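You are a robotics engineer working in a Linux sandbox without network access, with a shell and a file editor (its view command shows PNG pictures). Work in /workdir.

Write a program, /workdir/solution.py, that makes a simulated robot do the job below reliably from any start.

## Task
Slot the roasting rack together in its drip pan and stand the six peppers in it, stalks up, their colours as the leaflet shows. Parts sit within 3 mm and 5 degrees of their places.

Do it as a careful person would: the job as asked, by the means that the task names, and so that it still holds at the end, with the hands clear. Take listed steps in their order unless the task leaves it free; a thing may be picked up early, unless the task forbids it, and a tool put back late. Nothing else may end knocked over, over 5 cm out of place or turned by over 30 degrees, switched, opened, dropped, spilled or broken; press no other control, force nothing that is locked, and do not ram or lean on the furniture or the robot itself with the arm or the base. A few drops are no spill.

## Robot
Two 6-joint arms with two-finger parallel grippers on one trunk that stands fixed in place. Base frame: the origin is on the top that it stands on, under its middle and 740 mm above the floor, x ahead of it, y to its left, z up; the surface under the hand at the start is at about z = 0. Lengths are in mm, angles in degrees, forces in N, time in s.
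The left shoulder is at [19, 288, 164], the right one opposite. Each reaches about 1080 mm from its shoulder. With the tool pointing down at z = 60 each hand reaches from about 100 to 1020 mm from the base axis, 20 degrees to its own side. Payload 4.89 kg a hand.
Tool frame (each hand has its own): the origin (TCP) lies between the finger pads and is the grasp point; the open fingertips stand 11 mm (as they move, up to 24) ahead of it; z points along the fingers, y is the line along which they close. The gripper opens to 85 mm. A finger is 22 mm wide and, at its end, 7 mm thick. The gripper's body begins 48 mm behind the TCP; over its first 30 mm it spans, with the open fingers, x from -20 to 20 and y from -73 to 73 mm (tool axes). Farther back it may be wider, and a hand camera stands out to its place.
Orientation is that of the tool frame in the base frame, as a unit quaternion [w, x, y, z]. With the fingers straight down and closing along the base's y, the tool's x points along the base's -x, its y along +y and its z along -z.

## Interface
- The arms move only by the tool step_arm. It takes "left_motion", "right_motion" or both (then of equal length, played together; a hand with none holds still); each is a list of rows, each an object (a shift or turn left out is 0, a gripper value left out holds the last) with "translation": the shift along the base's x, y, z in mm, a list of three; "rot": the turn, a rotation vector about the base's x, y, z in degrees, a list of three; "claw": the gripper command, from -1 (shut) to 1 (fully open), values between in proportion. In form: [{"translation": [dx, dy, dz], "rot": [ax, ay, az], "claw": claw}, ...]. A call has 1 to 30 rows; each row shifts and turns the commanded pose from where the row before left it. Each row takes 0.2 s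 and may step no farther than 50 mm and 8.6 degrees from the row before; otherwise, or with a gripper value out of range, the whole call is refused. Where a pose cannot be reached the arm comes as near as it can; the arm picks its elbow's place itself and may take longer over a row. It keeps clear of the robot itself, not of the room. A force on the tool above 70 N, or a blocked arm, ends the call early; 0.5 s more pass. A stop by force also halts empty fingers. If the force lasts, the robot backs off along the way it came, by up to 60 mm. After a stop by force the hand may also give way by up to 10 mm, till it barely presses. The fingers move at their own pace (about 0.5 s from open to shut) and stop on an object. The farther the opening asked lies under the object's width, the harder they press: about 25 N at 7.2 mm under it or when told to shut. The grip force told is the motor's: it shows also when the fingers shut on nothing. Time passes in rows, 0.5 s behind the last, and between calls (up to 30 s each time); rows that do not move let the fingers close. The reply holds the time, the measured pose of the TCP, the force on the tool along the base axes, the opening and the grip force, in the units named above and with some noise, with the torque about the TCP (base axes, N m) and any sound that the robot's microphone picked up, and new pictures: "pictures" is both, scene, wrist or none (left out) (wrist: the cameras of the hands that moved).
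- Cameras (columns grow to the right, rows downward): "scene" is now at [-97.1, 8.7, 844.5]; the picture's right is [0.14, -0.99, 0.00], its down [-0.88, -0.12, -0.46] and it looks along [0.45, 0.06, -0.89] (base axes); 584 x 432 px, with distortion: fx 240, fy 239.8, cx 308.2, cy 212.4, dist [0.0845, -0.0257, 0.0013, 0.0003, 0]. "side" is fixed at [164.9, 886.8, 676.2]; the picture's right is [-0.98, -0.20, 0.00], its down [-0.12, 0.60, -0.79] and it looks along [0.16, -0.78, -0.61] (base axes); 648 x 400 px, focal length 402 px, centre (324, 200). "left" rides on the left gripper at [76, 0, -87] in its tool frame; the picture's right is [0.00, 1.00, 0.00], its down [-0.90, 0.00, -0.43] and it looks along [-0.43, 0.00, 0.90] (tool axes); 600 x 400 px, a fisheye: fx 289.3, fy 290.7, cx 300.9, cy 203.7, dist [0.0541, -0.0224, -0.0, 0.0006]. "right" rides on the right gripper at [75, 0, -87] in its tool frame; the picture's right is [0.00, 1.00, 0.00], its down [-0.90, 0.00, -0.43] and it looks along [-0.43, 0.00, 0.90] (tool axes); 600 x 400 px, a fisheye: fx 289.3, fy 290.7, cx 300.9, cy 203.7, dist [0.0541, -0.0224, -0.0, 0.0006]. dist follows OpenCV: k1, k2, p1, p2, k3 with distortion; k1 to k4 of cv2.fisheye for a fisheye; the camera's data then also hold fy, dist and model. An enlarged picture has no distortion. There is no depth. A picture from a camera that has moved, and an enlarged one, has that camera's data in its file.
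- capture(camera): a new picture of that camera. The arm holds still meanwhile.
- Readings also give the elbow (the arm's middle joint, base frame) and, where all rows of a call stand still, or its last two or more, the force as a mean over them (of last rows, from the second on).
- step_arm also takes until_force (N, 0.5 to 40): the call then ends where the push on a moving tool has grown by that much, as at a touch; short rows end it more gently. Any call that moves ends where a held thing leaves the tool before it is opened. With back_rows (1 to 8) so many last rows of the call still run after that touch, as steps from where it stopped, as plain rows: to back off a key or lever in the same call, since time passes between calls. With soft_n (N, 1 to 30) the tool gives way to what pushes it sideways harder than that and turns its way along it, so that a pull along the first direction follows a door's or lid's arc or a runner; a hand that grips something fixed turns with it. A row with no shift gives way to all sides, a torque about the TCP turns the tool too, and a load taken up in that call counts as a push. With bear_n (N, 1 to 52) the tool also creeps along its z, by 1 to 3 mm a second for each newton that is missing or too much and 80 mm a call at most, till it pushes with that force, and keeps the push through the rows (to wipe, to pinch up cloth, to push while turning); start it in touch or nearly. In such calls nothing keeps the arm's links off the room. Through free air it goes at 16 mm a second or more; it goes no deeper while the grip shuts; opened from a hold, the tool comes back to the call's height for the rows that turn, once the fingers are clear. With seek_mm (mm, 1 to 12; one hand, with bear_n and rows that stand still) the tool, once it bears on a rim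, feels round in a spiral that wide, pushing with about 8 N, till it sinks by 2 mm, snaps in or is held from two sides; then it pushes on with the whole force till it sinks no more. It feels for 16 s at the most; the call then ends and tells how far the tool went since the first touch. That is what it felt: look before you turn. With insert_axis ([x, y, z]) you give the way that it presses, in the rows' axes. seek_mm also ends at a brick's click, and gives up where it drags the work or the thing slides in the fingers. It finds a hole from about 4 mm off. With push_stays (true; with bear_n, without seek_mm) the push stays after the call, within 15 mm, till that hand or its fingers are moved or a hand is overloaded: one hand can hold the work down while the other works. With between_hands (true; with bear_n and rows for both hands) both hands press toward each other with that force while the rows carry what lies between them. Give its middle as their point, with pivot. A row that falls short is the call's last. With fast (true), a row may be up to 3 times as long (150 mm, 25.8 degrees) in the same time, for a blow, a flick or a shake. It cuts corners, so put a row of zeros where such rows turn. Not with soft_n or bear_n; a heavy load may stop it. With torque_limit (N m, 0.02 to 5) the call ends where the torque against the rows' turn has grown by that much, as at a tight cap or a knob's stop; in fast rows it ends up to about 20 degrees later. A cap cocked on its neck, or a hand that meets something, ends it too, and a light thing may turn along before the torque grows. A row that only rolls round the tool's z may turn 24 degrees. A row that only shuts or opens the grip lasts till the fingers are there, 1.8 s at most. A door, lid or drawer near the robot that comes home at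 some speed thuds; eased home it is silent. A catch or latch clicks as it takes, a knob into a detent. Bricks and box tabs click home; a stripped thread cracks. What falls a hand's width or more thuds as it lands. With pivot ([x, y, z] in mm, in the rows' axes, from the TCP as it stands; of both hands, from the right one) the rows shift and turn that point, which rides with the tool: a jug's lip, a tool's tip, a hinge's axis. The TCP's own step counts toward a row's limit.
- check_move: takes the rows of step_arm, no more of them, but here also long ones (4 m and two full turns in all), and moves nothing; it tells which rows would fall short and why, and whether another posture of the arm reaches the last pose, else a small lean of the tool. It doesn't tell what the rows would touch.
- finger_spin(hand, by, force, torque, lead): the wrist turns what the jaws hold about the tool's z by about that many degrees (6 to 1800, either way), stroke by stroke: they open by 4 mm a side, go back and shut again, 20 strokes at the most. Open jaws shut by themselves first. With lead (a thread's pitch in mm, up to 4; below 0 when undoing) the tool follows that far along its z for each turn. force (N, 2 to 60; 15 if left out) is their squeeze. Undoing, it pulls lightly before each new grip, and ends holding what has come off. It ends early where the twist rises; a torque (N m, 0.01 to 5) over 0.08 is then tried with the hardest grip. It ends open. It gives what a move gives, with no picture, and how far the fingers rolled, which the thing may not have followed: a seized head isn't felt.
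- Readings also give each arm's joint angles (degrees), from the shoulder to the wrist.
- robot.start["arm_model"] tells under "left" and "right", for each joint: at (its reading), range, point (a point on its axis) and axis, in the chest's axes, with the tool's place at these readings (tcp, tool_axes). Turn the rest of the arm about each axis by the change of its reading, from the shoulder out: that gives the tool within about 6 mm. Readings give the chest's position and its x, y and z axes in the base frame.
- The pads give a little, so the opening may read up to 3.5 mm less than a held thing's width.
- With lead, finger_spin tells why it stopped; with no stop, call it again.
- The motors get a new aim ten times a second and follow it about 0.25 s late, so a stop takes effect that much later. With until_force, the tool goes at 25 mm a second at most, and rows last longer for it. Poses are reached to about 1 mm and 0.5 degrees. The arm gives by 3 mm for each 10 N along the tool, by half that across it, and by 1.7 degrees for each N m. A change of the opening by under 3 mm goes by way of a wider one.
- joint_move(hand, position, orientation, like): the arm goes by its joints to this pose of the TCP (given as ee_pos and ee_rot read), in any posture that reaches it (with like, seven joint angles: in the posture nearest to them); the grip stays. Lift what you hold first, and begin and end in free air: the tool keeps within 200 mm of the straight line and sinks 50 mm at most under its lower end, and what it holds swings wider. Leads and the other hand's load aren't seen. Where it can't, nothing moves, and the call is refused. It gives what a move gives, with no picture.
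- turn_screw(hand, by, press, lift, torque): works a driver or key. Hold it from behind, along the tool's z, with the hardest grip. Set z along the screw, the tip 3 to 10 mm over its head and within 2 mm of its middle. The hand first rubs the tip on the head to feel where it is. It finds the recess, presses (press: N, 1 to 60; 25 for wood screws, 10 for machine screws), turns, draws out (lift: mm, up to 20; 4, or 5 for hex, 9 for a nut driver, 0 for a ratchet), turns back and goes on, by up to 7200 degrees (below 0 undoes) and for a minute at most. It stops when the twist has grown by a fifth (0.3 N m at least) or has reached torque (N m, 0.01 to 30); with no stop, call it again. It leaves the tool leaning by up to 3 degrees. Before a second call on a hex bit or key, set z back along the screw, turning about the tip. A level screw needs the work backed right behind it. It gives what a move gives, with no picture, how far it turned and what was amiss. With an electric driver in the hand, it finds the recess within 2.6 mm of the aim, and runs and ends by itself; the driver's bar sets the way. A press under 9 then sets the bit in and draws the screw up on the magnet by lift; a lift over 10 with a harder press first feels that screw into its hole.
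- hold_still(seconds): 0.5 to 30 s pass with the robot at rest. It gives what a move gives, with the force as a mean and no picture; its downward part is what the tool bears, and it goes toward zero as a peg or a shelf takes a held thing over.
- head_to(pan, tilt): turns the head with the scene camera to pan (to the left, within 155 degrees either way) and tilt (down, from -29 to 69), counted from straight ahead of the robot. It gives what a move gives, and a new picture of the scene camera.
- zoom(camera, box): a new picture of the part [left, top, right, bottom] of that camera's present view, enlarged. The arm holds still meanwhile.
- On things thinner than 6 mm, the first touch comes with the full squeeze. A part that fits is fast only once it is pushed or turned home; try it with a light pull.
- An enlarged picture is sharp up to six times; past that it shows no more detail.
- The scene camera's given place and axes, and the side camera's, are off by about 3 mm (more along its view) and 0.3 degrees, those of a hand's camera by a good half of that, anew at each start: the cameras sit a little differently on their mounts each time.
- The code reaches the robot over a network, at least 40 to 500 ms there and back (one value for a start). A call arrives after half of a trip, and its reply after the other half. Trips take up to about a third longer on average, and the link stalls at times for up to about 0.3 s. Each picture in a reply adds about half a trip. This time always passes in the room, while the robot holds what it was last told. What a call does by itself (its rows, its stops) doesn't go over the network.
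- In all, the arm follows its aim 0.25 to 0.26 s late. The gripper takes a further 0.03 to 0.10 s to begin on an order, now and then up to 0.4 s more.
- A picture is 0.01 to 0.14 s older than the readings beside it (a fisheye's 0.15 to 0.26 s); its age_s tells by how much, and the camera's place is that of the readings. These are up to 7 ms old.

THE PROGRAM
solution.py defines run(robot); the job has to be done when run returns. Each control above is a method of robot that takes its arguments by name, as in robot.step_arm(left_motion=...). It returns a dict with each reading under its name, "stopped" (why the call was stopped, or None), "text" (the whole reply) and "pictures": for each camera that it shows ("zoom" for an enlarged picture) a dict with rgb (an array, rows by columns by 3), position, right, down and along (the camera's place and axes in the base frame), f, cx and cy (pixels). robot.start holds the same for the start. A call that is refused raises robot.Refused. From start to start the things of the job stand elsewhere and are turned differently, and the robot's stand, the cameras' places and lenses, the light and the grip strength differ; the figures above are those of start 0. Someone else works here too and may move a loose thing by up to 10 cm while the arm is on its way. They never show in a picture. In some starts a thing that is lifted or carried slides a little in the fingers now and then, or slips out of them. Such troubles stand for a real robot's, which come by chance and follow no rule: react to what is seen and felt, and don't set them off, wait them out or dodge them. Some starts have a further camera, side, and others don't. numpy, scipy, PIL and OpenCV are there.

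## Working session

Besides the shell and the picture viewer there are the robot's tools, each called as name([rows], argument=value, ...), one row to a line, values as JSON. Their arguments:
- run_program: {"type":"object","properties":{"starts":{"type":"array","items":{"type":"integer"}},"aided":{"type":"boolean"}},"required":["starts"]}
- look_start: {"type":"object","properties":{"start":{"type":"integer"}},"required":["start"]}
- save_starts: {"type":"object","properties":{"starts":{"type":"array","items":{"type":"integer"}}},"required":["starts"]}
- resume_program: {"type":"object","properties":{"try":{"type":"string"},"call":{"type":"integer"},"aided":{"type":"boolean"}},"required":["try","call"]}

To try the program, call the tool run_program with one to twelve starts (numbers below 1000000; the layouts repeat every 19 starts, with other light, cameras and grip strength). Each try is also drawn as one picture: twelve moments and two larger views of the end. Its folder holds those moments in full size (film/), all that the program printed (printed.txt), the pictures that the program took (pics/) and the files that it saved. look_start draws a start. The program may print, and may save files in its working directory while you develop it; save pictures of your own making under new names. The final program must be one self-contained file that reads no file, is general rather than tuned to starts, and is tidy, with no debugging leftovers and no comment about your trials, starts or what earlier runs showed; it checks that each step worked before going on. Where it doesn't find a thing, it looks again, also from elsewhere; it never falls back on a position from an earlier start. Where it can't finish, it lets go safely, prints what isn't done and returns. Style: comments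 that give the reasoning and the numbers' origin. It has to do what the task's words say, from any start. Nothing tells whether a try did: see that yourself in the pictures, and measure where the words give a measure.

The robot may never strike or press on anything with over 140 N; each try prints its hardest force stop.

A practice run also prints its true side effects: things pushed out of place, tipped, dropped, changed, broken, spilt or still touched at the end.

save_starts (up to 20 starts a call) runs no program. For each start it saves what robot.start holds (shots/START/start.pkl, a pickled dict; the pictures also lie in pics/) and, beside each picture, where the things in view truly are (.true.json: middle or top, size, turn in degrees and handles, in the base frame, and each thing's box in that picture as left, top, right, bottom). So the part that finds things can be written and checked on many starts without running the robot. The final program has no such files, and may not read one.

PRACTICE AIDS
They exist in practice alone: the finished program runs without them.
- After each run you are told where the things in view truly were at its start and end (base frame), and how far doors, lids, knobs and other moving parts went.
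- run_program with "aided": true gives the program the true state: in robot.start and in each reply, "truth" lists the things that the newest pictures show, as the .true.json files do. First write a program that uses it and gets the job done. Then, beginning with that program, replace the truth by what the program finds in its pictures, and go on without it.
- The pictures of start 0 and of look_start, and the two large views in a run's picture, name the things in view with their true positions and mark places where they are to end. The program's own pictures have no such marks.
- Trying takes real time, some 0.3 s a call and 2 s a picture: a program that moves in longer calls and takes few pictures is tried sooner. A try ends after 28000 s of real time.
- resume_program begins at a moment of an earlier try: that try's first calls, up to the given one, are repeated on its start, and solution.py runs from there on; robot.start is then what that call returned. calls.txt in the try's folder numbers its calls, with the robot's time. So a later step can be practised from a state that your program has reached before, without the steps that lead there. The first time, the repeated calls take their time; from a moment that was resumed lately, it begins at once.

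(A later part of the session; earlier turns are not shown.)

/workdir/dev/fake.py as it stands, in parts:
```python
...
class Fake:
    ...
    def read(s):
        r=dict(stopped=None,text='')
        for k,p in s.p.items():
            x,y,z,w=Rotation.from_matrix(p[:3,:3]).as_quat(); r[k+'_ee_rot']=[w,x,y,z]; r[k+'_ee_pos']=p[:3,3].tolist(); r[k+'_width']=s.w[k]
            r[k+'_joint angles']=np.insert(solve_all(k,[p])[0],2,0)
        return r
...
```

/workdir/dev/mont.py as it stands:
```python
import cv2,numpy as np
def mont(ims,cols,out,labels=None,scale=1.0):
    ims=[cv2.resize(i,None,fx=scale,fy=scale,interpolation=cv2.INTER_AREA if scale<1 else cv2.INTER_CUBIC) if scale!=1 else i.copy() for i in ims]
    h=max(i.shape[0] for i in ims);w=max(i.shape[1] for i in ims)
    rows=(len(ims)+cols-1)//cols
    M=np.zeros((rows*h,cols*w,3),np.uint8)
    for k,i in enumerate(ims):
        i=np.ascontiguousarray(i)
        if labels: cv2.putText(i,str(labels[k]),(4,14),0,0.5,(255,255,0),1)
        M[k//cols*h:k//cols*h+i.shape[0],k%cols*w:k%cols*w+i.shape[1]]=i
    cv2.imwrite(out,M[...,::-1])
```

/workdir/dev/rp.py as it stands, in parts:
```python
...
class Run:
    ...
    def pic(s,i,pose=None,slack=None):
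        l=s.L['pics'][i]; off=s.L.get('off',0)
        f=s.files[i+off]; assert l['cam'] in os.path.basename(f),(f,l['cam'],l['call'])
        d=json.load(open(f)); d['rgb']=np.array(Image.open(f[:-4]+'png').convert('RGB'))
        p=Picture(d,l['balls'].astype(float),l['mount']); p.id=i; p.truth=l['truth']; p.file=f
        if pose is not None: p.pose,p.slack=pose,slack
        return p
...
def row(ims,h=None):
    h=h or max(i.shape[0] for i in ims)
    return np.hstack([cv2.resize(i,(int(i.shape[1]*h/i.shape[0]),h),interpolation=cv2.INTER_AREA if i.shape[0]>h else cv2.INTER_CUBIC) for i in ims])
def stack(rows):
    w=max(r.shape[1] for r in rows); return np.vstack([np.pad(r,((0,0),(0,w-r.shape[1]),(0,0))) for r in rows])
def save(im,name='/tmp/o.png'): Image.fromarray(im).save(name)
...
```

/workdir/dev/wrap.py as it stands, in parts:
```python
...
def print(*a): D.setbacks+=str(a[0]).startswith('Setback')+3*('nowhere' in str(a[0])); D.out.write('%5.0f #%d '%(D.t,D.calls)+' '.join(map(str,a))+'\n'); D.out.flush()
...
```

run_program(starts=[200,201,202,203,204,205,206,207,208,209], aided=true)

```text
start 200: the program ran to its end; ended at 2261 s after 900 calls; force stops 0; side effects: none; picture: runs/029_start200/film.png
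truly, at the start (base frame, mm): drip pan middle [280.0, 155.0, 13.0], turned -17.0 degrees; rack end middle [292.0, -11.0, 51.0], turned 0.0 degrees; rack rail middle [194.0, 461.0, 26.0], turned -86.0 degrees; rack end middle [292.0, -58.0, 51.0], turned 0.0 degrees; rack rail middle [242.0, 464.0, 26.0], turned -86.0 degrees; holed plate middle [341.0, 500.0, 24.0], turned -75.0 degrees; red pepper middle [350.0, -174.0, 24.0], turned -4.0 degrees; yellow pepper middle [234.0, -121.0, 24.0], turned 4.0 degrees; green pepper middle [234.0, -227.0, 24.0], turned 3.0 degrees; green pepper middle [350.0, -121.0, 24.0], turned -175.0 degrees; yellow pepper middle [350.0, -227.0, 24.0], turned 178.0 degrees; red pepper middle [234.0, -174.0, 24.0], turned 174.0 degrees; roasting rack leaflet middle [559.0, 157.0, 133.0], turned -91.0 degrees; blue dish cloth middle [281.0, -372.0, 19.0]
truly, at the end (base frame, mm): drip pan middle [280.0, 155.0, 13.0], turned -17.0 degrees; rack end middle [151.0, 229.0, 14.0], turned 64.0 degrees; rack rail middle [194.0, 461.0, 26.0], turned -86.0 degrees; rack end middle [189.0, 183.0, 46.0], turned 73.0 degrees; rack rail middle [242.0, 464.0, 26.0], turned -86.0 degrees; holed plate middle [341.0, 500.0, 24.0], turned -75.0 degrees; red pepper middle [350.0, -174.0, 24.0], turned -4.0 degrees; yellow pepper middle [234.0, -121.0, 24.0], turned 3.0 degrees; green pepper middle [234.0, -227.0, 24.0], turned 3.0 degrees; green pepper middle [350.0, -121.0, 24.0], turned -176.0 degrees; yellow pepper middle [350.0, -227.0, 24.0], turned 177.0 degrees; red pepper middle [234.0, -174.0, 24.0], turned 173.0 degrees

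start 201: the program ran to its end; ended at 2132 s after 936 calls; force stops 0; side effects: none; picture: runs/029_start201/film.png
truly, at the start (base frame, mm): drip pan middle [297.0, 114.0, 13.0], turned 104.0 degrees; rack end middle [291.0, -65.0, 51.0], turned -1.0 degrees; rack rail middle [186.0, 417.0, 26.0], turned -92.0 degrees; rack end middle [290.0, -112.0, 51.0], turned -1.0 degrees; rack rail middle [234.0, 415.0, 26.0], turned -92.0 degrees; holed plate middle [336.0, 411.0, 24.0], turned -92.0 degrees; red pepper middle [346.0, -229.0, 24.0], turned -5.0 degrees; yellow pepper middle [231.0, -174.0, 24.0], turned 3.0 degrees; green pepper middle [229.0, -280.0, 24.0], turned 2.0 degrees; green pepper middle [347.0, -176.0, 24.0], turned -176.0 degrees; yellow pepper middle [346.0, -282.0, 24.0], turned 177.0 degrees; red pepper middle [231.0, -227.0, 24.0], turned 173.0 degrees; roasting rack leaflet middle [531.0, 116.0, 133.0], turned -90.0 degrees; blue dish cloth middle [281.0, -422.0, 19.0]
truly, at the end (base frame, mm): drip pan middle [297.0, 114.0, 13.0], turned 104.0 degrees; rack end middle [320.0, 22.0, 46.0], turned 14.0 degrees; rack rail middle [245.0, 101.0, 49.0], turned -76.0 degrees; rack end middle [275.0, 207.0, 46.0], turned 14.0 degrees; rack rail middle [350.0, 127.0, 49.0], turned -76.0 degrees; holed plate middle [297.0, 115.0, 79.0], turned -76.0 degrees; red pepper middle [253.0, 162.0, 67.0], turned 13.0 degrees; yellow pepper middle [328.0, 123.0, 67.0], turned 21.0 degrees; green pepper middle [280.0, 53.0, 67.0], turned -78.0 degrees; green pepper middle [315.0, 177.0, 67.0], turned -115.0 degrees; yellow pepper middle [266.0, 107.0, 67.0], turned 52.0 degrees; red pepper middle [342.0, 68.0, 67.0],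 turned 80.0 degrees

start 202: the program ran to its end; ended at 2190 s after 826 calls; force stops 0; side effects: none; picture: runs/029_start202/film.png
truly, at the start (base frame, mm): drip pan middle [96.0, 186.0, 13.0], turned -160.0 degrees; rack end middle [290.0, -10.0, 51.0], turned 0.0 degrees; rack rail middle [190.0, 455.0, 26.0], turned -90.0 degrees; rack end middle [290.0, -57.0, 51.0], turned 0.0 degrees; rack rail middle [238.0, 455.0, 26.0], turned -90.0 degrees; holed plate middle [413.0, 465.0, 24.0], turned 177.0 degrees; red pepper middle [348.0, -173.0, 24.0], turned -4.0 degrees; yellow pepper middle [232.0, -120.0, 24.0], turned 4.0 degrees; green pepper middle [232.0, -226.0, 24.0], turned 3.0 degrees; green pepper middle [348.0, -120.0, 24.0], turned -175.0 degrees; yellow pepper middle [348.0, -226.0, 24.0], turned 178.0 degrees; red pepper middle [232.0, -173.0, 24.0], turned 174.0 degrees; roasting rack leaflet middle [531.0, 154.0, 133.0], turned -90.0 degrees; rack board middle [290.0, 455.0, 11.0], turned -90.0 degrees; pepper board middle [290.0, -125.0, 12.0], turned -90.0 degrees; blue dish cloth middle [281.0, -372.0, 19.0]
truly, at the end (base frame, mm): drip pan middle [96.0, 186.0, 13.0], turned -160.0 degrees; rack end middle [-31.0, 125.0, 15.0], turned -71.0 degrees; rack rail middle [190.0, 455.0, 26.0], turned -90.0 degrees; rack end middle [6.0, 154.0, 46.0], turned -70.0 degrees; rack rail middle [238.0, 455.0, 26.0], turned -90.0 degrees; holed plate middle [413.0, 465.0, 24.0], turned 177.0 degrees; red pepper middle [348.0, -173.0, 24.0], turned -4.0 degrees; yellow pepper middle [232.0, -120.0, 24.0], turned 4.0 degrees; green pepper middle [232.0, -226.0, 24.0], turned 3.0 degrees; green pepper middle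 [348.0, -120.0, 24.0], turned -175.0 degrees; yellow pepper middle [348.0, -226.0, 24.0], turned 178.0 degrees; red pepper middle [232.0, -173.0, 24.0], turned 174.0 degrees

start 203: the program ran to its end; ended at 1896 s after 908 calls; force stops 0; side effects: none; picture: runs/029_start203/film.png
truly, at the start (base frame, mm): drip pan middle [308.0, 165.0, 13.0], turned -96.0 degrees; rack end middle [290.0, -10.0, 51.0], turned 0.0 degrees; rack rail middle [190.0, 455.0, 26.0], turned -90.0 degrees; rack end middle [290.0, -57.0, 51.0], turned 0.0 degrees; rack rail middle [238.0, 455.0, 26.0], turned -90.0 degrees; holed plate middle [340.0, 455.0, 24.0], turned -90.0 degrees; red pepper middle [348.0, -173.0, 24.0], turned -4.0 degrees; yellow pepper middle [232.0, -120.0, 24.0], turned 4.0 degrees; green pepper middle [232.0, -226.0, 24.0], turned 3.0 degrees; green pepper middle [348.0, -120.0, 24.0], turned -175.0 degrees; yellow pepper middle [348.0, -226.0, 24.0], turned 178.0 degrees; red pepper middle [232.0, -173.0, 24.0], turned 174.0 degrees; roasting rack leaflet middle [559.0, 207.0, 133.0], turned -91.0 degrees
truly, at the end (base frame, mm): drip pan middle [308.0, 165.0, 13.0], turned -96.0 degrees; rack end middle [297.0, 71.0, 46.0], turned -6.0 degrees; rack rail middle [253.0, 171.0, 49.0], turned -96.0 degrees; rack end middle [318.0, 259.0, 46.0], turned -6.0 degrees; rack rail middle [361.0, 159.0, 49.0], turned -96.0 degrees; holed plate middle [307.0, 165.0, 79.0], turned -96.0 degrees; red pepper middle [281.0, 224.0, 67.0], turned 76.0 degrees; yellow pepper middle [338.0, 162.0, 67.0], turned -38.0 degrees; green pepper middle [345.0, 217.0, 67.0], turned -141.0 degrees; green pepper middle [269.0, 113.0, 67.0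], turned 81.0 degrees; yellow pepper middle [275.0, 168.0, 67.0], turned -37.0 degrees; red pepper middle [332.0, 106.0, 67.0], turned 16.0 degrees

start 204: the program ran to its end; ended at 4026 s after 1622 calls; force stops 0; side effects: none; picture: runs/029_start204/film.png
truly, at the start (base frame, mm): drip pan middle [272.0, 178.0, 13.0], turned -23.0 degrees; rack end middle [284.0, -8.0, 51.0], turned 1.0 degrees; rack rail middle [192.0, 464.0, 26.0], turned -93.0 degrees; rack end middle [285.0, -55.0, 51.0], turned 1.0 degrees; rack rail middle [240.0, 461.0, 26.0], turned -93.0 degrees; holed plate middle [342.0, 456.0, 24.0], turned -93.0 degrees; red pepper middle [346.0, -170.0, 24.0], turned -3.0 degrees; yellow pepper middle [229.0, -120.0, 24.0], turned 5.0 degrees; green pepper middle [231.0, -226.0, 24.0], turned 4.0 degrees; green pepper middle [345.0, -117.0, 24.0], turned -174.0 degrees; yellow pepper middle [347.0, -223.0, 24.0], turned 179.0 degrees; red pepper middle [230.0, -173.0, 24.0], turned 175.0 degrees; roasting rack leaflet middle [548.0, 145.0, 133.0], turned -93.0 degrees; blue dish cloth middle [281.0, -372.0, 19.0]; pepper board middle [287.0, -123.0, 12.0], turned -89.0 degrees
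truly, at the end (base frame, mm): drip pan middle [272.0, 178.0, 13.0], turned -23.0 degrees; rack end middle [184.0, 215.0, 46.0], turned -113.0 degrees; rack rail middle [251.0, 128.0, 49.0], turned -23.0 degrees; rack end middle [359.0, 141.0, 46.0], turned 67.0 degrees; rack rail middle [293.0, 227.0, 49.0], turned -23.0 degrees; holed plate middle [272.0, 177.0, 79.0], turned -23.0 degrees; red pepper middle [208.0, 170.0, 67.0], turned 77.0 degrees; yellow pepper middle [285.0, 207.0, 67.0], turned -105.0 degrees; green pepper middle [311.0, 126.0, 67.0], turned 7.0 degrees; green pepper middle [233.0, 229.0, 67.0], turned 81.0 degrees; yellow pepper middle [53.0, 67.0, 14.0], turned 29.0 degrees; red pepper middle [336.0, 185.0, 67.0], turned 102.0 degrees

start 205: the program ran to its end; ended at 4424 s after 2201 calls; force stops 0; side effects: rack pepper1 is still touched; picture: runs/029_start205/film.png
truly, at the start (base frame, mm): drip pan middle [279.0, 173.0, 13.0], turned -98.0 degrees; rack end middle [285.0, -8.0, 51.0], turned 1.0 degrees; rack rail middle [190.0, 460.0, 26.0], turned -88.0 degrees; rack end middle [286.0, -55.0, 51.0], turned 1.0 degrees; rack rail middle [238.0, 462.0, 26.0], turned -88.0 degrees; holed plate middle [340.0, 466.0, 24.0], turned -88.0 degrees; red pepper middle [345.0, -171.0, 24.0], turned -3.0 degrees; yellow pepper middle [228.0, -119.0, 24.0], turned 5.0 degrees; green pepper middle [229.0, -225.0, 24.0], turned 4.0 degrees; green pepper middle [345.0, -118.0, 24.0], turned -174.0 degrees; yellow pepper middle [346.0, -224.0, 24.0], turned 179.0 degrees; red pepper middle [229.0, -172.0, 24.0], turned 175.0 degrees; roasting rack leaflet middle [544.0, 154.0, 133.0], turned -88.0 degrees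; blue dish cloth middle [281.0, -372.0, 19.0]; pepper board middle [287.0, -123.0, 12.0], turned -89.0 degrees
truly, at the end (base frame, mm): drip pan middle [280.0, 173.0, 13.0], turned -98.0 degrees; rack end middle [292.0, 268.0, 46.0], turned 172.0 degrees; rack rail middle [226.0, 181.0, 49.0], turned 82.0 degrees; rack end middle [266.0, 80.0, 46.0], turned -8.0 degrees; rack rail middle [335.0, 148.0, 14.0], turned -156.0 degrees; holed plate middle [278.0, 173.0, 79.0], turned -98.0 degrees; red pepper middle [297.0, 186.0, 86.0], turned -51.0 degrees; yellow pepper middle [310.0, 166.0, 149.0], turned 100.0 degrees; green pepper middle [317.0, 224.0, 67.0], turned -137.0 degrees; green pepper middle [239.0, 122.0, 67.0], turned 163.0 degrees; yellow pepper middle [247.0, 178.0, 67.0], turned 37.0 degrees; red pepper middle [254.0, 233.0, 67.0], turned 173.0 degrees; roasting rack leaflet middle [545.0, 154.0, 133.0], turned -88.0 degrees; pepper board middle [287.0, -123.0, 12.0], turned -89.0 degrees; rack board middle [290.0, 464.0, 11.0], turned -88.0 degrees

start 206: the program ran to its end; ended at 3053 s after 1513 calls; force stops 0; side effects: none; picture: runs/029_start206/film.png
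truly, at the start (base frame, mm): drip pan middle [262.0, 178.0, 13.0], turned 89.0 degrees; rack end middle [290.0, -10.0, 51.0], turned 0.0 degrees; rack rail middle [192.0, 461.0, 26.0], turned -91.0 degrees; rack end middle [290.0, -57.0, 51.0], turned 0.0 degrees; rack rail middle [240.0, 461.0, 26.0], turned -91.0 degrees; holed plate middle [342.0, 460.0, 24.0], turned -91.0 degrees; red pepper middle [348.0, -173.0, 24.0], turned -4.0 degrees; yellow pepper middle [232.0, -120.0, 24.0], turned 4.0 degrees; green pepper middle [232.0, -226.0, 24.0], turned 3.0 degrees; green pepper middle [348.0, -120.0, 24.0], turned -175.0 degrees; yellow pepper middle [348.0, -226.0, 24.0], turned 178.0 degrees; red pepper middle [232.0, -173.0, 24.0], turned 174.0 degrees; roasting rack leaflet middle [559.0, 178.0, 133.0], turned -88.0 degrees; pepper board middle [290.0, -125.0, 12.0], turned -90.0 degrees; blue dish cloth middle [281.0, -372.0, 19.0]
truly, at the end (base frame, mm): drip pan middle [262.0, 176.0, 13.0], turned 89.0 degrees; rack end middle [266.0, 272.0, 56.0], turned 179.0 degrees; rack rail middle [280.0, -28.0, 26.0], turned -142.0 degrees; rack end middle [286.0, 80.0, 58.0], turned -2.0 degrees; rack rail middle [294.0, 190.0, 50.0], turned -90.0 degrees; holed plate middle [342.0, 460.0, 24.0], turned -91.0 degrees; red pepper middle [348.0, -173.0, 24.0], turned -4.0 degrees; yellow pepper middle [232.0, -120.0, 24.0], turned 4.0 degrees; green pepper middle [232.0, -226.0, 24.0], turned 3.0 degrees; green pepper middle [348.0, -120.0, 24.0], turned -175.0 degrees; yellow pepper middle [348.0, -226.0, 24.0], turned 178.0 degrees; red pepper middle [232.0, -173.0, 24.0], turned 174.0 degrees; red napkin middle [301.0, 709.0, 13.0]; rack board middle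 [291.0, 460.0, 11.0], turned -91.0 degrees

start 207: the program ran to its end; ended at 1770 s after 824 calls; force stops 0; side effects: none; picture: runs/029_start207/film.png
truly, at the start (base frame, mm): drip pan middle [301.0, 118.0, 13.0], turned -155.0 degrees; rack end middle [340.0, -60.0, 51.0], turned 0.0 degrees; rack rail middle [228.0, 421.0, 26.0], turned -97.0 degrees; rack end middle [340.0, -107.0, 51.0], turned 0.0 degrees; rack rail middle [276.0, 414.0, 26.0], turned -97.0 degrees; holed plate middle [377.0, 401.0, 24.0], turned -97.0 degrees; red pepper middle [398.0, -223.0, 24.0], turned -4.0 degrees; yellow pepper middle [282.0, -170.0, 24.0], turned 4.0 degrees; green pepper middle [282.0, -276.0, 24.0], turned 3.0 degrees; green pepper middle [398.0, -170.0, 24.0], turned -175.0 degrees; yellow pepper middle [398.0, -276.0, 24.0], turned 178.0 degrees; red pepper middle [282.0, -223.0, 24.0], turned 174.0 degrees; roasting rack leaflet middle [607.0, 98.0, 133.0], turned -91.0 degrees; blue dish cloth middle [331.0, -422.0, 19.0]; pepper board middle [340.0, -175.0, 12.0], turned -90.0 degrees
truly, at the end (base frame, mm): drip pan middle [301.0, 118.0, 13.0], turned -155.0 degrees; rack end middle [387.0, 157.0, 46.0], turned -65.0 degrees; rack rail middle [323.0, 69.0, 49.0], turned -155.0 degrees; rack end middle [215.0, 78.0, 46.0], turned -65.0 degrees; rack rail middle [279.0, 166.0, 49.0], turned -155.0 degrees; holed plate middle [301.0, 117.0, 79.0], turned -155.0 degrees; red pepper middle [263.0, 64.0, 67.0], turned 57.0 degrees; yellow pepper middle [287.0, 146.0, 67.0], turned 119.0 degrees; green pepper middle [236.0, 122.0, 67.0], turned 122.0 degrees; green pepper middle [293.0, 47.0, 19.0], turned -48.0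 degrees; yellow pepper middle [314.0, 88.0, 67.0], turned -25.0 degrees; red pepper middle [338.0, 169.0, 67.0], turned -101.0 degrees
truly, parts that move: door lever turns from 0 (shut) to 40 (open) degrees: -0 at the start, -0 to -0 on the way, -0 at the end

start 208: the program ran to its end; ended at 1693 s after 856 calls; force stops 0; side effects: none; picture: runs/029_start208/film.png
truly, at the start (base frame, mm): drip pan middle [237.0, 188.0, 13.0], turned -180.0 degrees; rack end middle [290.0, -10.0, 51.0], turned 0.0 degrees; rack rail middle [186.0, 459.0, 26.0], turned -87.0 degrees; rack end middle [290.0, -57.0, 51.0], turned 0.0 degrees; rack rail middle [234.0, 461.0, 26.0], turned -87.0 degrees; holed plate middle [391.0, 507.0, 24.0], turned 174.0 degrees; red pepper middle [348.0, -173.0, 24.0], turned -4.0 degrees; yellow pepper middle [232.0, -120.0, 24.0], turned 4.0 degrees; green pepper middle [232.0, -226.0, 24.0], turned 3.0 degrees; green pepper middle [348.0, -120.0, 24.0], turned -175.0 degrees; yellow pepper middle [348.0, -226.0, 24.0], turned 178.0 degrees; red pepper middle [232.0, -173.0, 24.0], turned 174.0 degrees; roasting rack leaflet middle [540.0, 172.0, 133.0], turned -87.0 degrees; pepper board middle [290.0, -125.0, 12.0], turned -90.0 degrees; rack board middle [286.0, 464.0, 11.0], turned -87.0 degrees; blue dish cloth middle [281.0, -372.0, 19.0]
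truly, at the end (base frame, mm): drip pan middle [237.0, 188.0, 13.0], turned -180.0 degrees; rack end middle [142.0, 187.0, 46.0], turned 90.0 degrees; rack rail middle [238.0, 133.0, 49.0], turned -180.0 degrees; rack end middle [333.0, 188.0, 46.0], turned 90.0 degrees; rack rail middle [237.0, 241.0, 49.0], turned -180.0 degrees; holed plate middle [238.0, 187.0, 79.0], turned 0.0 degrees; red pepper middle [182.0, 155.0, 67.0], turned 154.0 degrees; yellow pepper middle [238.0, 155.0, 67.0], turned 65.0 degrees; green pepper middle [294.0, 155.0, 67.0], turned 98.0 degrees; green pepper middle [182.0, 219.0, 67.0], turned 64.0 degrees; yellow pepper middle [238.0, 219.0, 67.0], turned -137.0 degrees; red pepper middle [294.0, 219.0, 67.0], turned 117.0 degrees

start 209: the program ran to its end; ended at 771 s after 340 calls; force stops 0; side effects: none; picture: runs/029_start209/film.png
truly, at the start (base frame, mm): drip pan middle [341.0, 107.0, 13.0], turned -89.0 degrees; rack end middle [340.0, -60.0, 51.0], turned 0.0 degrees; rack rail middle [228.0, 405.0, 26.0], turned -94.0 degrees; rack end middle [340.0, -107.0, 51.0], turned 0.0 degrees; rack rail middle [276.0, 401.0, 26.0], turned -94.0 degrees; holed plate middle [378.0, 395.0, 24.0], turned -94.0 degrees; red pepper middle [398.0, -223.0, 24.0], turned -4.0 degrees; yellow pepper middle [282.0, -170.0, 24.0], turned 4.0 degrees; green pepper middle [282.0, -276.0, 24.0], turned 3.0 degrees; green pepper middle [398.0, -170.0, 24.0], turned -175.0 degrees; yellow pepper middle [398.0, -276.0, 24.0], turned 178.0 degrees; red pepper middle [282.0, -223.0, 24.0], turned 174.0 degrees; roasting rack leaflet middle [611.0, 139.0, 133.0], turned -90.0 degrees; blue dish cloth middle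 [331.0, -422.0, 19.0]; pepper board middle [340.0, -175.0, 12.0], turned -90.0 degrees; rack board middle [328.0, 398.0, 11.0], turned -94.0 degrees
truly, at the end (base frame, mm): drip pan middle [341.0, 107.0, 13.0], turned -89.0 degrees; rack end middle [342.0, 12.0, 46.0], turned 1.0 degrees; rack rail middle [228.0, 405.0, 26.0], turned -94.0 degrees; rack end middle [441.0, -90.0, 16.0], turned -8.0 degrees; rack rail middle [276.0, 401.0, 26.0], turned -94.0 degrees; holed plate middle [378.0, 395.0, 24.0], turned -94.0 degrees; red pepper middle [398.0, -223.0, 24.0], turned -4.0 degrees; yellow pepper middle [282.0, -170.0, 24.0], turned 3.0 degrees; green pepper middle [282.0, -276.0, 24.0], turned 2.0 degrees; green pepper middle [398.0, -170.0, 24.0], turned -175.0 degrees; yellow pepper middle [398.0, -276.0, 24.0], turned 178.0 degrees; red pepper middle [282.0, -223.0, 24.0], turned 174.0 degrees
truly, parts that move: door lever turns from 0 (shut) to 40 (open) degrees: -0 at the start, -0 to -0 on the way, -0 at the end
```

```bash
cd /workdir; for s in 200 202 204 205 206 207 209; do echo "=== $s"; grep "letting fall\|Setback\|located\|CRASH\|nowhere\|OFF\|Not in\|accept.*False\|put_down\|lay_down\|Error" runs/029_start$s/log.txt | cut -c1-150 | awk '{k=$3$4$5$6$7; if(c[k]++<4) print}' | head -42; done
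```

```text
=== 200
  186 #86 EVENT letting fall at [193.7 175.4 108.7] lean 0
  190 #88 Setback: the end has slipped out of the left hand.
  252 #116   located end True err[-0.1 -0.2 -1.1] yaw0.3 lean107.2/107
  279 #128 Setback: the end has slipped out of the left hand.
  340 #156   located end True err[-0.7  0.2 -0.8] yaw-0.4 lean0.1/0
  450 #234 Setback: the end is not where it was.
  527 #265   located end True err[ 0.1  0.1 -1.4] yaw0.1 lean105.9/106
  527 #265 Setback: no end lies within reach.
  600 #291   located end True err[ 0.1  0.1 -1.1] yaw0.1 lean105.9/106
  600 #291 Setback: no end lies within reach.
  682 #318   located end True err[ 0.2  0.1 -1.1] yaw0.1 lean105.8/106
  682 #318 Setback: no end lies within reach.
  755 #344   located end True err[ 0.2 -0.0 -1.3] yaw0.1 lean105.8/106
  755 #344 Setback: no end lies within reach.
  842 #373   located end True err[-0.3  0.0 -1.0] yaw0.1 lean105.8/106
  901 #397   located end True err[ 0.1  0.2 -1.2] yaw0.2 lean105.8/106
  985 #424   located end True err[ 0.2  0.0 -1.2] yaw0.1 lean105.9/106
 1051 #450   located end True err[ 0.1  0.1 -1.3] yaw0.1 lean105.9/106
 1137 #487   located end True err[ 0.0  0.0 -1.1] yaw0.1 lean105.9/106
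 1216 #514   located end True err[-0.1  0.0 -1.0] yaw0.1 lean105.9/106
 1294 #542   located end True err[-0.3  0.2 -0.9] yaw0.1 lean105.9/106
 1382 #570   located end True err[-0.4  0.1 -1.0] yaw0.1 lean105.9/106
 1442 #594   located end True err[ 0.0  0.0 -1.1] yaw0.1 lean105.9/106
 1518 #621   located end True err[-0.2 -0.1 -0.9] yaw0.2 lean105.9/106
 1594 #647   located end True err[-0.4 -0.1 -1.0] yaw0.2 lean105.9/106
 1810 #727    OFF (8.022914112381311, 0.38363191004693686) time_s: 1810.1 | left_ee_pos: [164.6, 163.4, 158.0] | left_ee_rot: [-0.123, 0.633, 0.757, 0
 1827 #738   located end True err[-0.0  0.1 -1.0] yaw0.1 lean105.8/106
 1868 #750    OFF (8.22835549679465, 0.24357376370357317) time_s: 1867.5 | left_ee_pos: [163.2, 170.6, 147.3] | left_ee_rot: [-0.146, 0.747, -0.625, -
 1869 #751    OFF (8.22835549679465, 0.24357376370357317) time_s: 1867.5 | left_ee_pos: [163.2, 170.6, 147.3] | left_ee_rot: [-0.146, 0.747, -0.625, -
 1869 #751 Setback: the left hand was stopped: it fell short.
 1943 #778   located end True err[ 0.0  0.1 -1.1] yaw0.1 lean105.9/106
 2099 #832   located end True err[-0.2  0.0 -0.8] yaw0.2 lean105.9/106
 2170 #859   located end True err[-0.1 -0.0 -0.7] yaw0.2 lean105.9/106
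 2261 #899 Not in place: end, rail, rail, plate, green pepper, yellow pepper, red pepper, red pepper, yellow pepper, green pepper.
=== 202
  182 #85 EVENT letting fall at [ 14.5 143.9 110.8] lean 0
  186 #87 Setback: the end has slipped out of the left hand.
  237 #114   located end True err[ 0.1 -0.3 -1.7] yaw0.2 lean108.4/108
  298 #152 Setback: no end lies within reach.
  385 #184   located end True err[ 0.1 -0.3 -1.7] yaw0.2 lean108.6/108
  385 #184 Setback: no end lies within reach.
  466 #211   located end True err[ 0.2 -0.4 -1.8] yaw0.2 lean108.5/108
  466 #211 Setback: no end lies within reach.
  542 #237   located end True err[ 0.3 -0.4 -1.8] yaw0.2 lean108.6/108
  542 #237 Setback: no end lies within reach.
  620 #264   located end True err[ 0.1 -0.3 -1.6] yaw0.2 lean108.5/108
  704 #291   located end True err[ 0.1 -0.4 -1.6] yaw0.2 lean108.6/108
  775 #316   located end True err[ 0.8 -0.6 -1.8] yaw0.2 lean108.4/108
  846 #342   located end True err[ 0.2 -0.4 -1.6] yaw0.2 lean108.6/108
 1016 #406   located end True err[ 0.0 -0.3 -1.7] yaw0.2 lean108.5/108
 1248 #485   located end True err[ 0.2 -0.3 -1.5] yaw0.2 lean108.5/108
 1328 #511   located end True err[-0.0 -0.3 -1.7] yaw0.2 lean108.5/108
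 1400 #537   located end True err[ 0.2 -0.4 -1.6] yaw0.2 lean108.6/108
 1474 #563   located end True err[ 0.8 -0.5 -1.8] yaw0.2 lean108.3/108
 1549 #589   located end True err[-0.0 -0.4 -1.7] yaw0.2 lean108.5/108
 1643 #627   located end True err[-0.0 -0.3 -1.7] yaw0.2 lean108.6/108
 1940 #731   located end True err[ 0.3 -0.3 -1.6] yaw0.2 lean108.6/108
 2023 #759   located end True err[ 0.8 -0.4 -1.7] yaw0.2 lean108.2/108
 2161 #811   located end True err[ 0.0 -0.4 -1.7] yaw0.2 lean108.5/108
 2190 #825 Not in place: end, rail, rail, plate, green pepper, yellow pepper, red pepper, red pepper, yellow pepper, green pepper.
=== 204
  218 #88 EVENT letting fall at [202.0 159.8 113.8] lean 23
  221 #90 Setback: the end has slipped out of the left hand.
  280 #116   located end True err[-0.1 -0.4 -0.8] yaw-0.1 lean83.4/83
  354 #142 Setback: the end has slid too far for this hand-over.
  517 #223 EVENT letting fall at [345.5  65.1 110.3] lean 0
  520 #225 Setback: the end has slipped out of the left hand.
  778 #322   located end True err[ 0.6 -0.4 -0.8] yaw-0.0 lean0.2/0
 1323 #578 EVENT letting fall at [319.7 104.2 150.5] lean 42
 1327 #580 Setback: the yellow pepper has slipped out of the left hand.
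 1378 #604   located yellow pepper True err[ 0.0 -0.9 -0.6] yaw-78.2 lean81.9/82
 1563 #691 EVENT letting fall at [275.4 105.2 133.6] lean 18
 1567 #693 Setback: the yellow pepper has slipped out of the left hand.
 1625 #718   located yellow pepper True err[ 0.8 -0.2  0.7] yaw100.1 lean83.4/84
 1625 #718 Setback: no yellow pepper lies within reach.
 1702 #744   located yellow pepper True err[ 0.7 -0.3  0.6] yaw100.1 lean83.4/84
 1702 #744 Setback: no yellow pepper lies within reach.
 1769 #770   located yellow pepper True err[ 0.7 -0.3  0.8] yaw100.1 lean83.4/84
 1769 #770 Setback: no yellow pepper lies within reach.
 1837 #795 Setback: no yellow pepper lies within reach.
 2182 #916  lay_down right red pepper
 2348 #987 EVENT letting fall at [286.3  15.4 108.0] lean 33
 2352 #989 Setback: the green pepper has slipped out of the left hand.
 2414 #1018   located green pepper True err[ 0.2 -0.4 -0.8] yaw82.1 lean84.8/84
 2446 #1031  lay_down left green pepper
 2496 #1058 Setback: the left hand touched something short of the green pepper.
 2571 #1093   located green pepper True err[ 0.3 -0.7 -0.9] yaw88.5 lean84.2/84
 2604 #1107  lay_down left green pepper
 4026 #1621 Not in place: yellow pepper.
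=== 205
  257 #128 EVENT letting fall at [268.2  69.6 108.2] lean 0
  261 #130 Setback: the end has slipped out of the right hand.
  328 #159   located end True err[-0.2 -0.2 -1.1] yaw-0.3 lean0.2/0
  426 #213 EVENT letting fall at [344.9 261.7 213.8] lean 8
  429 #215 Setback: the rail has slipped out of the right hand.
  507 #253   located rail True !!err[197.0  20.8 -16.9] yaw-0.0 lean91.0/0
  612 #310 Setback: the pan is not where it was.
  677 #338   located pan True err[-0.3  0.9 -0.5] yaw-0.0 lean0.0/0
  718 #349 Setback: the rail has slid too far for this hand-over.
  825 #406 Setback: no rail lies within reach.
 1273 #623   located rail True !!err[ 43.3 158.1 -48.2] yaw2.8 lean64.5/13
 1273 #623 Setback: no rail lies within reach.
 1601 #766   located rail True !!err[ 51.9 154.8 -50.2] yaw3.0 lean88.2/13
 1601 #766 Setback: no rail lies within reach.
 1901 #896   located rail True !!err[  1.1   8.0 -31.6] yaw-0.1 lean1.2/0
 1935 #916 Setback: the pictures do not show how the rail lies in the hand.
 1959 #927 Setback: the pictures do not show how the rail lies in the hand.
 1982 #938 Setback: the pictures do not show how the rail lies in the hand.
 2023 #951 Setback: the pictures do not show how the rail lies in the hand.
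 2029 #952  put_down left rail
 2029 #952  lay_down left rail
 2146 #1000   located rail True err[-0.3  0.4 -0.2] yaw-0.2 lean3.5/3
 2200 #1034 Setback: the pan is not where it was.
 2266 #1064   located pan True err[-0.4  1.5 -0.5] yaw-0.1 lean0.0/0
 2516 #1194 EVENT letting fall at [349.4 213.2 131.9] lean 22
 2520 #1196 Setback: the green pepper has slipped out of the left hand.
 2564 #1220   located green pepper True err[-0.1  0.3 -0.7] yaw-86.4 lean83.0/83
 2706 #1289    OFF (10.90214849198137, 0.41300086597302305) time_s: 2705.5 | left_ee_pos: [209.5, 147.1, 117.3] | left_ee_rot: [0.48, -0.299, 0.807, 0
 2707 #1290    OFF (10.917201325872348, 0.41300086597302305) time_s: 2705.5 | left_ee_pos: [209.5, 147.1, 117.3] | left_ee_rot: [0.48, -0.299, 0.807, 
 2707 #1290 Setback: the left hand was stopped: it fell short.
 2776 #1322 EVENT letting fall at [301.1 174.9 182.5] lean 21
 2779 #1324 Setback: the red pepper has slipped out of the right hand.
 2998 #1439   located red pepper False 
 2998 #1439 One red pepper is nowhere to be seen.
 3023 #1452  lay_down right red pepper
 3149 #1513 Setback: the green pepper is not where it was.
 3205 #1542   located green pepper True err[ 0.2 -0.0  0.1] yaw-86.4 lean82.5/83
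 3222 #1551 Setback: the left hand touched something short of the green pepper.
 3348 #1616   located green pepper True err[ 0.1 -0.2  0.1] yaw-86.2 lean82.4/83
 3365 #1625 Setback: the left hand touched something short of the green pepper.
 3418 #1656   located green pepper True err[-0.1 -0.5 -0.8] yaw-86.8 lean81.3/83
 3433 #1665 Setback: the left hand touched something short of the green pepper.
=== 206
  195 #90 EVENT letting fall at [285.7 212.1 115.5] lean 0
  199 #92 Setback: the end has slipped out of the right hand.
  255 #119   located end True err[-0.3 -0.4 -0.8] yaw-0.1 lean0.1/0
  428 #208 EVENT letting fall at [300.6 224.3 165.9] lean 9
  432 #210 Setback: the rail has slipped out of the right hand.
  881 #425   located rail False 
  881 #425 One rail is nowhere to be seen.
 1124 #596 Setback: the rail does not go in.
 1270 #712 Setback: the rail does not go in.
 1290 #725 Setback: the pan is not where it was.
 1506 #818   located pan False 
 1506 #818 Setback: the pan is nowhere to be seen.
 1752 #923   located pan False 
 1752 #923 Setback: the pan is nowhere to be seen.
 2004 #1029   located pan False 
 2004 #1029 Setback: the pan is nowhere to be seen.
 2188 #1106   located pan False 
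 2188 #1106 Setback: the pan is nowhere to be seen.
 2408 #1195  put_down right rail
 2408 #1195  lay_down right rail
 3052 #1513 CRASH Traceback (most recent call last):
    if D.calls>D.limit or D.setbacks>14: D.limit=1e9; D.setbacks=-1e9; raise KeyError('abort')
KeyError: 'abort'
=== 207
  248 #121 EVENT letting fall at [387.5 125.2 108.8] lean 0
  251 #123 Setback: the end has slipped out of the left hand.
  313 #149   located end True err[-0.4 -0.4 -0.8] yaw0.2 lean110.1/110
  551 #264 EVENT letting fall at [289.8 333.7 187.6] lean 18
  555 #266 Setback: the rail has slipped out of the right hand.
  643 #305   located rail True err[-0.8  0.3 -1.6] yaw-0.1 lean77.6/75
  691 #319    OFF (8.27527495485981, 0.5908211404902783) time_s: 690.7 | left_ee_pos: [361.3, 349.0, 512.3] | left_ee_rot: [0.002, -0.105, 0.994, 0.00
  692 #320    OFF (8.27393027058233, 0.5908211404902783) time_s: 690.7 | left_ee_pos: [361.3, 349.0, 512.3] | left_ee_rot: [0.002, -0.105, 0.994, 0.00
  692 #320 Setback: the right hand was stopped: it fell short.
  694 #321    OFF (8.947787383841293, 0.6236725649765045) time_s: 693.6 | left_ee_pos: [361.3, 349.1, 512.1] | left_ee_rot: [0.002, -0.105, 0.994, 0.0
  695 #322    OFF (8.84828741579473, 0.6236725649765045) time_s: 693.6 | left_ee_pos: [361.3, 349.1, 512.1] | left_ee_rot: [0.002, -0.105, 0.994, 0.00
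  715 #327 Setback: the rail is not where it was.
  810 #369   located rail True err[-0.5  0.3 -1.2] yaw-0.0 lean66.7/67
 1162 #522 EVENT letting fall at [332.7 -28.1 106.1] lean 49
 1165 #524 Setback: the green pepper has slipped out of the left hand.
 1344 #607   located green pepper False 
 1344 #607 One green pepper is nowhere to be seen.
 1394 #628 Setback: the green pepper has slid too far to be seated from here.
 1471 #669 EVENT letting fall at [345.5 -54.2 107.9] lean 30
 1475 #671 Setback: the yellow pepper has slipped out of the left hand.
 1531 #699   located yellow pepper True err[ 1.3 -0.6  0.5] yaw99.4 lean82.1/83
 1770 #823 Not in place: green pepper.
=== 209
  218 #88 EVENT letting fall at [364.3 -57.9 180.9] lean 5
  222 #90 Setback: the end has slipped out of the right hand.
  624 #265   located end False 
  624 #265 One end is nowhere to be seen.
  770 #339 Not in place: end, rail, rail, plate, green pepper, yellow pepper, red pepper, red pepper, yellow pepper, green pepper.
```

```bash
cd /workdir; cat > /tmp/a.py <<'E'
exec(open('/workdir/dev/rp.py').read().split("if __name__")[0])
rows=[]
for r,call in (('029_start206',210),('029_start207',524),('029_start209',90),('029_start205',215)):
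    R=Run(r); idx=[i for i,l in enumerate(R.L['pics']) if call<l['call']][:3]
    print(r,[(i,R.L['pics'][i]['call']) for i in idx]); 
    nm={'206':'rail','207':'green','209':'end','205':'rail'}[r[-3:]]
    print([(t['centre'],t['yaw'],t['tilt']) for t in R.L['pics'][idx[0]]['truth'] if nm in t['name']])
    rows.append(row([R.pic(i).rgb.astype(np.uint8) for i in idx],360))
save(stack(rows))
E
python3 /tmp/a.py; for a in "206 210 426" "207 524 608" "209 90 266" "205 215 260"; do set -- $a; echo == $1; awk -v a=$2 -v b=$3 '{c=substr($2,2)+0} c>=a&&c<=b' runs/029_start$1/log.txt | cut -c1-150 | head -14; done
```

```text
029_start206 [(44, 216), (45, 220), (46, 224)]
[([191.0, 461.0, 26.0], -91.0, 0), ([299.0, 226.0, 63.0], -82.0, 24)]
029_start207 [(112, 532), (113, 537), (114, 541)]
[([282.0, -276.0, 24.0], 3.0, 83), ([293.0, 47.0, 19.0], -47.0, 83)]
029_start209 [(20, 94), (21, 98), (22, 102)]
[([339.0, -57.0, 51.0], 0.0, 4), ([447.0, -92.0, 39.0], -11.0, 97)]
029_start205 [(48, 221), (49, 225), (50, 229)]
[([190.0, 460.0, 26.0], -88.0, 0), ([347.0, 274.0, 62.0], -93.0, 18)]
== 206
  432 #210 Setback: the rail has slipped out of the right hand.
  432 #210   locate rail
  495 #236      fit191 locate rail s0.42 n352 moved[-10.4   1.1   2.6] !!err[197.6 -15.7 -16.3] yaw0.4 lean90.6/0
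  561 #269      fit241 locate rail s0.35 n485 moved[-9.9  0.9  4.0] !!err[198.3   0.1 -12.6] yaw0.2 lean92.3/0
  590 #282      fit243 locate rail s0.52 n162 moved[2.0 0.5 1.5] !!err[ -1.9 -25.2  -5.5] yaw0.4 lean5.1/0
  611 #293      fit254 locate rail s0.48 n129 moved[-6.3 -1.0  1.0] !!err[ -4.8  -2.5 103.8] yaw-1.5 lean8.6/24
  611 #293      fit256 locate rail s0.38 n286 moved[-8.0 -0.2  0.1] !!err[  8.4 -48.8 -13.9] yaw-0.9 lean18.1/24
  642 #305      fit287 locate rail s0.54 n303 moved[  1.7  -0.6 -10.6] !!err[   4.1 -481.1  -59.4] yaw82.1 lean9.9/24
  659 #317      fit289 locate rail s0.40 n428 moved[ -5.2  -6.5 -12.5] !!err[ -17.2 -484.3  -59.6] yaw82.2 lean1.7/24
  681 #328      fit301 locate rail s0.31 n297 moved[-3.9 -1.9  4.1] !!err[ 12.5 -50.4  -9.9] yaw-1.3 lean30.3/24
  759 #363      fit348 locate rail s0.63 n80 moved[-8.5  1.2 -1.8] !!err[  7.8 -47.4 -15.8] yaw-9.6 lean21.3/24
  862 #413      fit428 locate rail s0.34 n379 moved[0.0 0.1 2.2] !!err[198.1  -4.5 -14.5] yaw0.3 lean89.9/0
  881 #425   located rail False 
  881 #425 One rail is nowhere to be seen.
== 207
 1165 #524 Setback: the green pepper has slipped out of the left hand.
 1168 #526   locate green pepper
 1344 #607      fit415 locate green pepper s0.43 n14 moved[ 6.8 -4.9 -0.8] !!err[-49.8  71.2  47.2] yaw11.1 lean5.8/83
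 1344 #607   located green pepper False 
 1344 #607 One green pepper is nowhere to be seen.
 1344 #607  take green pepper left cost 0 at [ 282.0 -276.3   23.7] tip [-4.2  0.0 59.8] dir [-7.1  0.0 -7.1]  cpu 446
== 209
  222 #90 Setback: the end has slipped out of the right hand.
  222 #90   locate end
  243 #102      fit90 locate end s0.32 n225 moved[-1.6  2.4  0.1] !!err[ 23.7   1.3 129.6] yaw-0.4 lean8.5/4
  550 #231      fit215 locate end s0.37 n427 moved[-2.2  2.9 -3.9] !!err[-126.4 -214.6   -2.8] yaw11.1 lean4.2/97
  624 #265      fit244 locate end s0.37 n281 moved[ 0.2 -1.7  0.0] !!err[ 86.9 504.1 -41.1] yaw86.3 lean88.6/4
  624 #265   located end False 
  624 #265 One end is nowhere to be seen.
  624 #265  take end left cost 0 at [338.8 -56.9  50.9] tip [ 0.0  0.0 38.4] dir [  0.0   0.0 -10.0]  cpu 125
== 205
  429 #215 Setback: the rail has slipped out of the right hand.
  429 #215   locate rail
  453 #229      fit196 locate rail s0.32 n69 moved[8.5 4.1 0.8] !!err[  6.1  -8.3 152.2] yaw-1.3 lean22.3/18
  488 #241      fit229 locate rail s0.31 n231 moved[-10.3   2.7   1.8] !!err[197.3  21.2 -15.9] yaw0.1 lean89.6/0
  507 #253      fit231 locate rail s0.68 n196 moved[-10.5   1.5   0.9] !!err[197.0  20.8 -16.9] yaw-0.0 lean91.0/0
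  507 #253   board rack board err[-0.6 -0.4  0.5] yaw-0.1 lean0.0/0
  507 #253   board pepper board err[-2.0  1.3 -0.5] yaw-0.5 lean0.0/0
  507 #253   located rail True !!err[197.0  20.8 -16.9] yaw-0.0 lean91.0/0
  507 #253  take rail left cost 60 at [190.2 460.3  25.9] tip [46.8  0.0 25.5] dir [-7.7  0.0 -6.4]  cpu 150
  531 #258      fit239 take rail s0.70 n168 moved[-0.8 -0.7  0.0] err[-0.6 -0.4 -0.1] yaw-0.0 lean2.8/0
```

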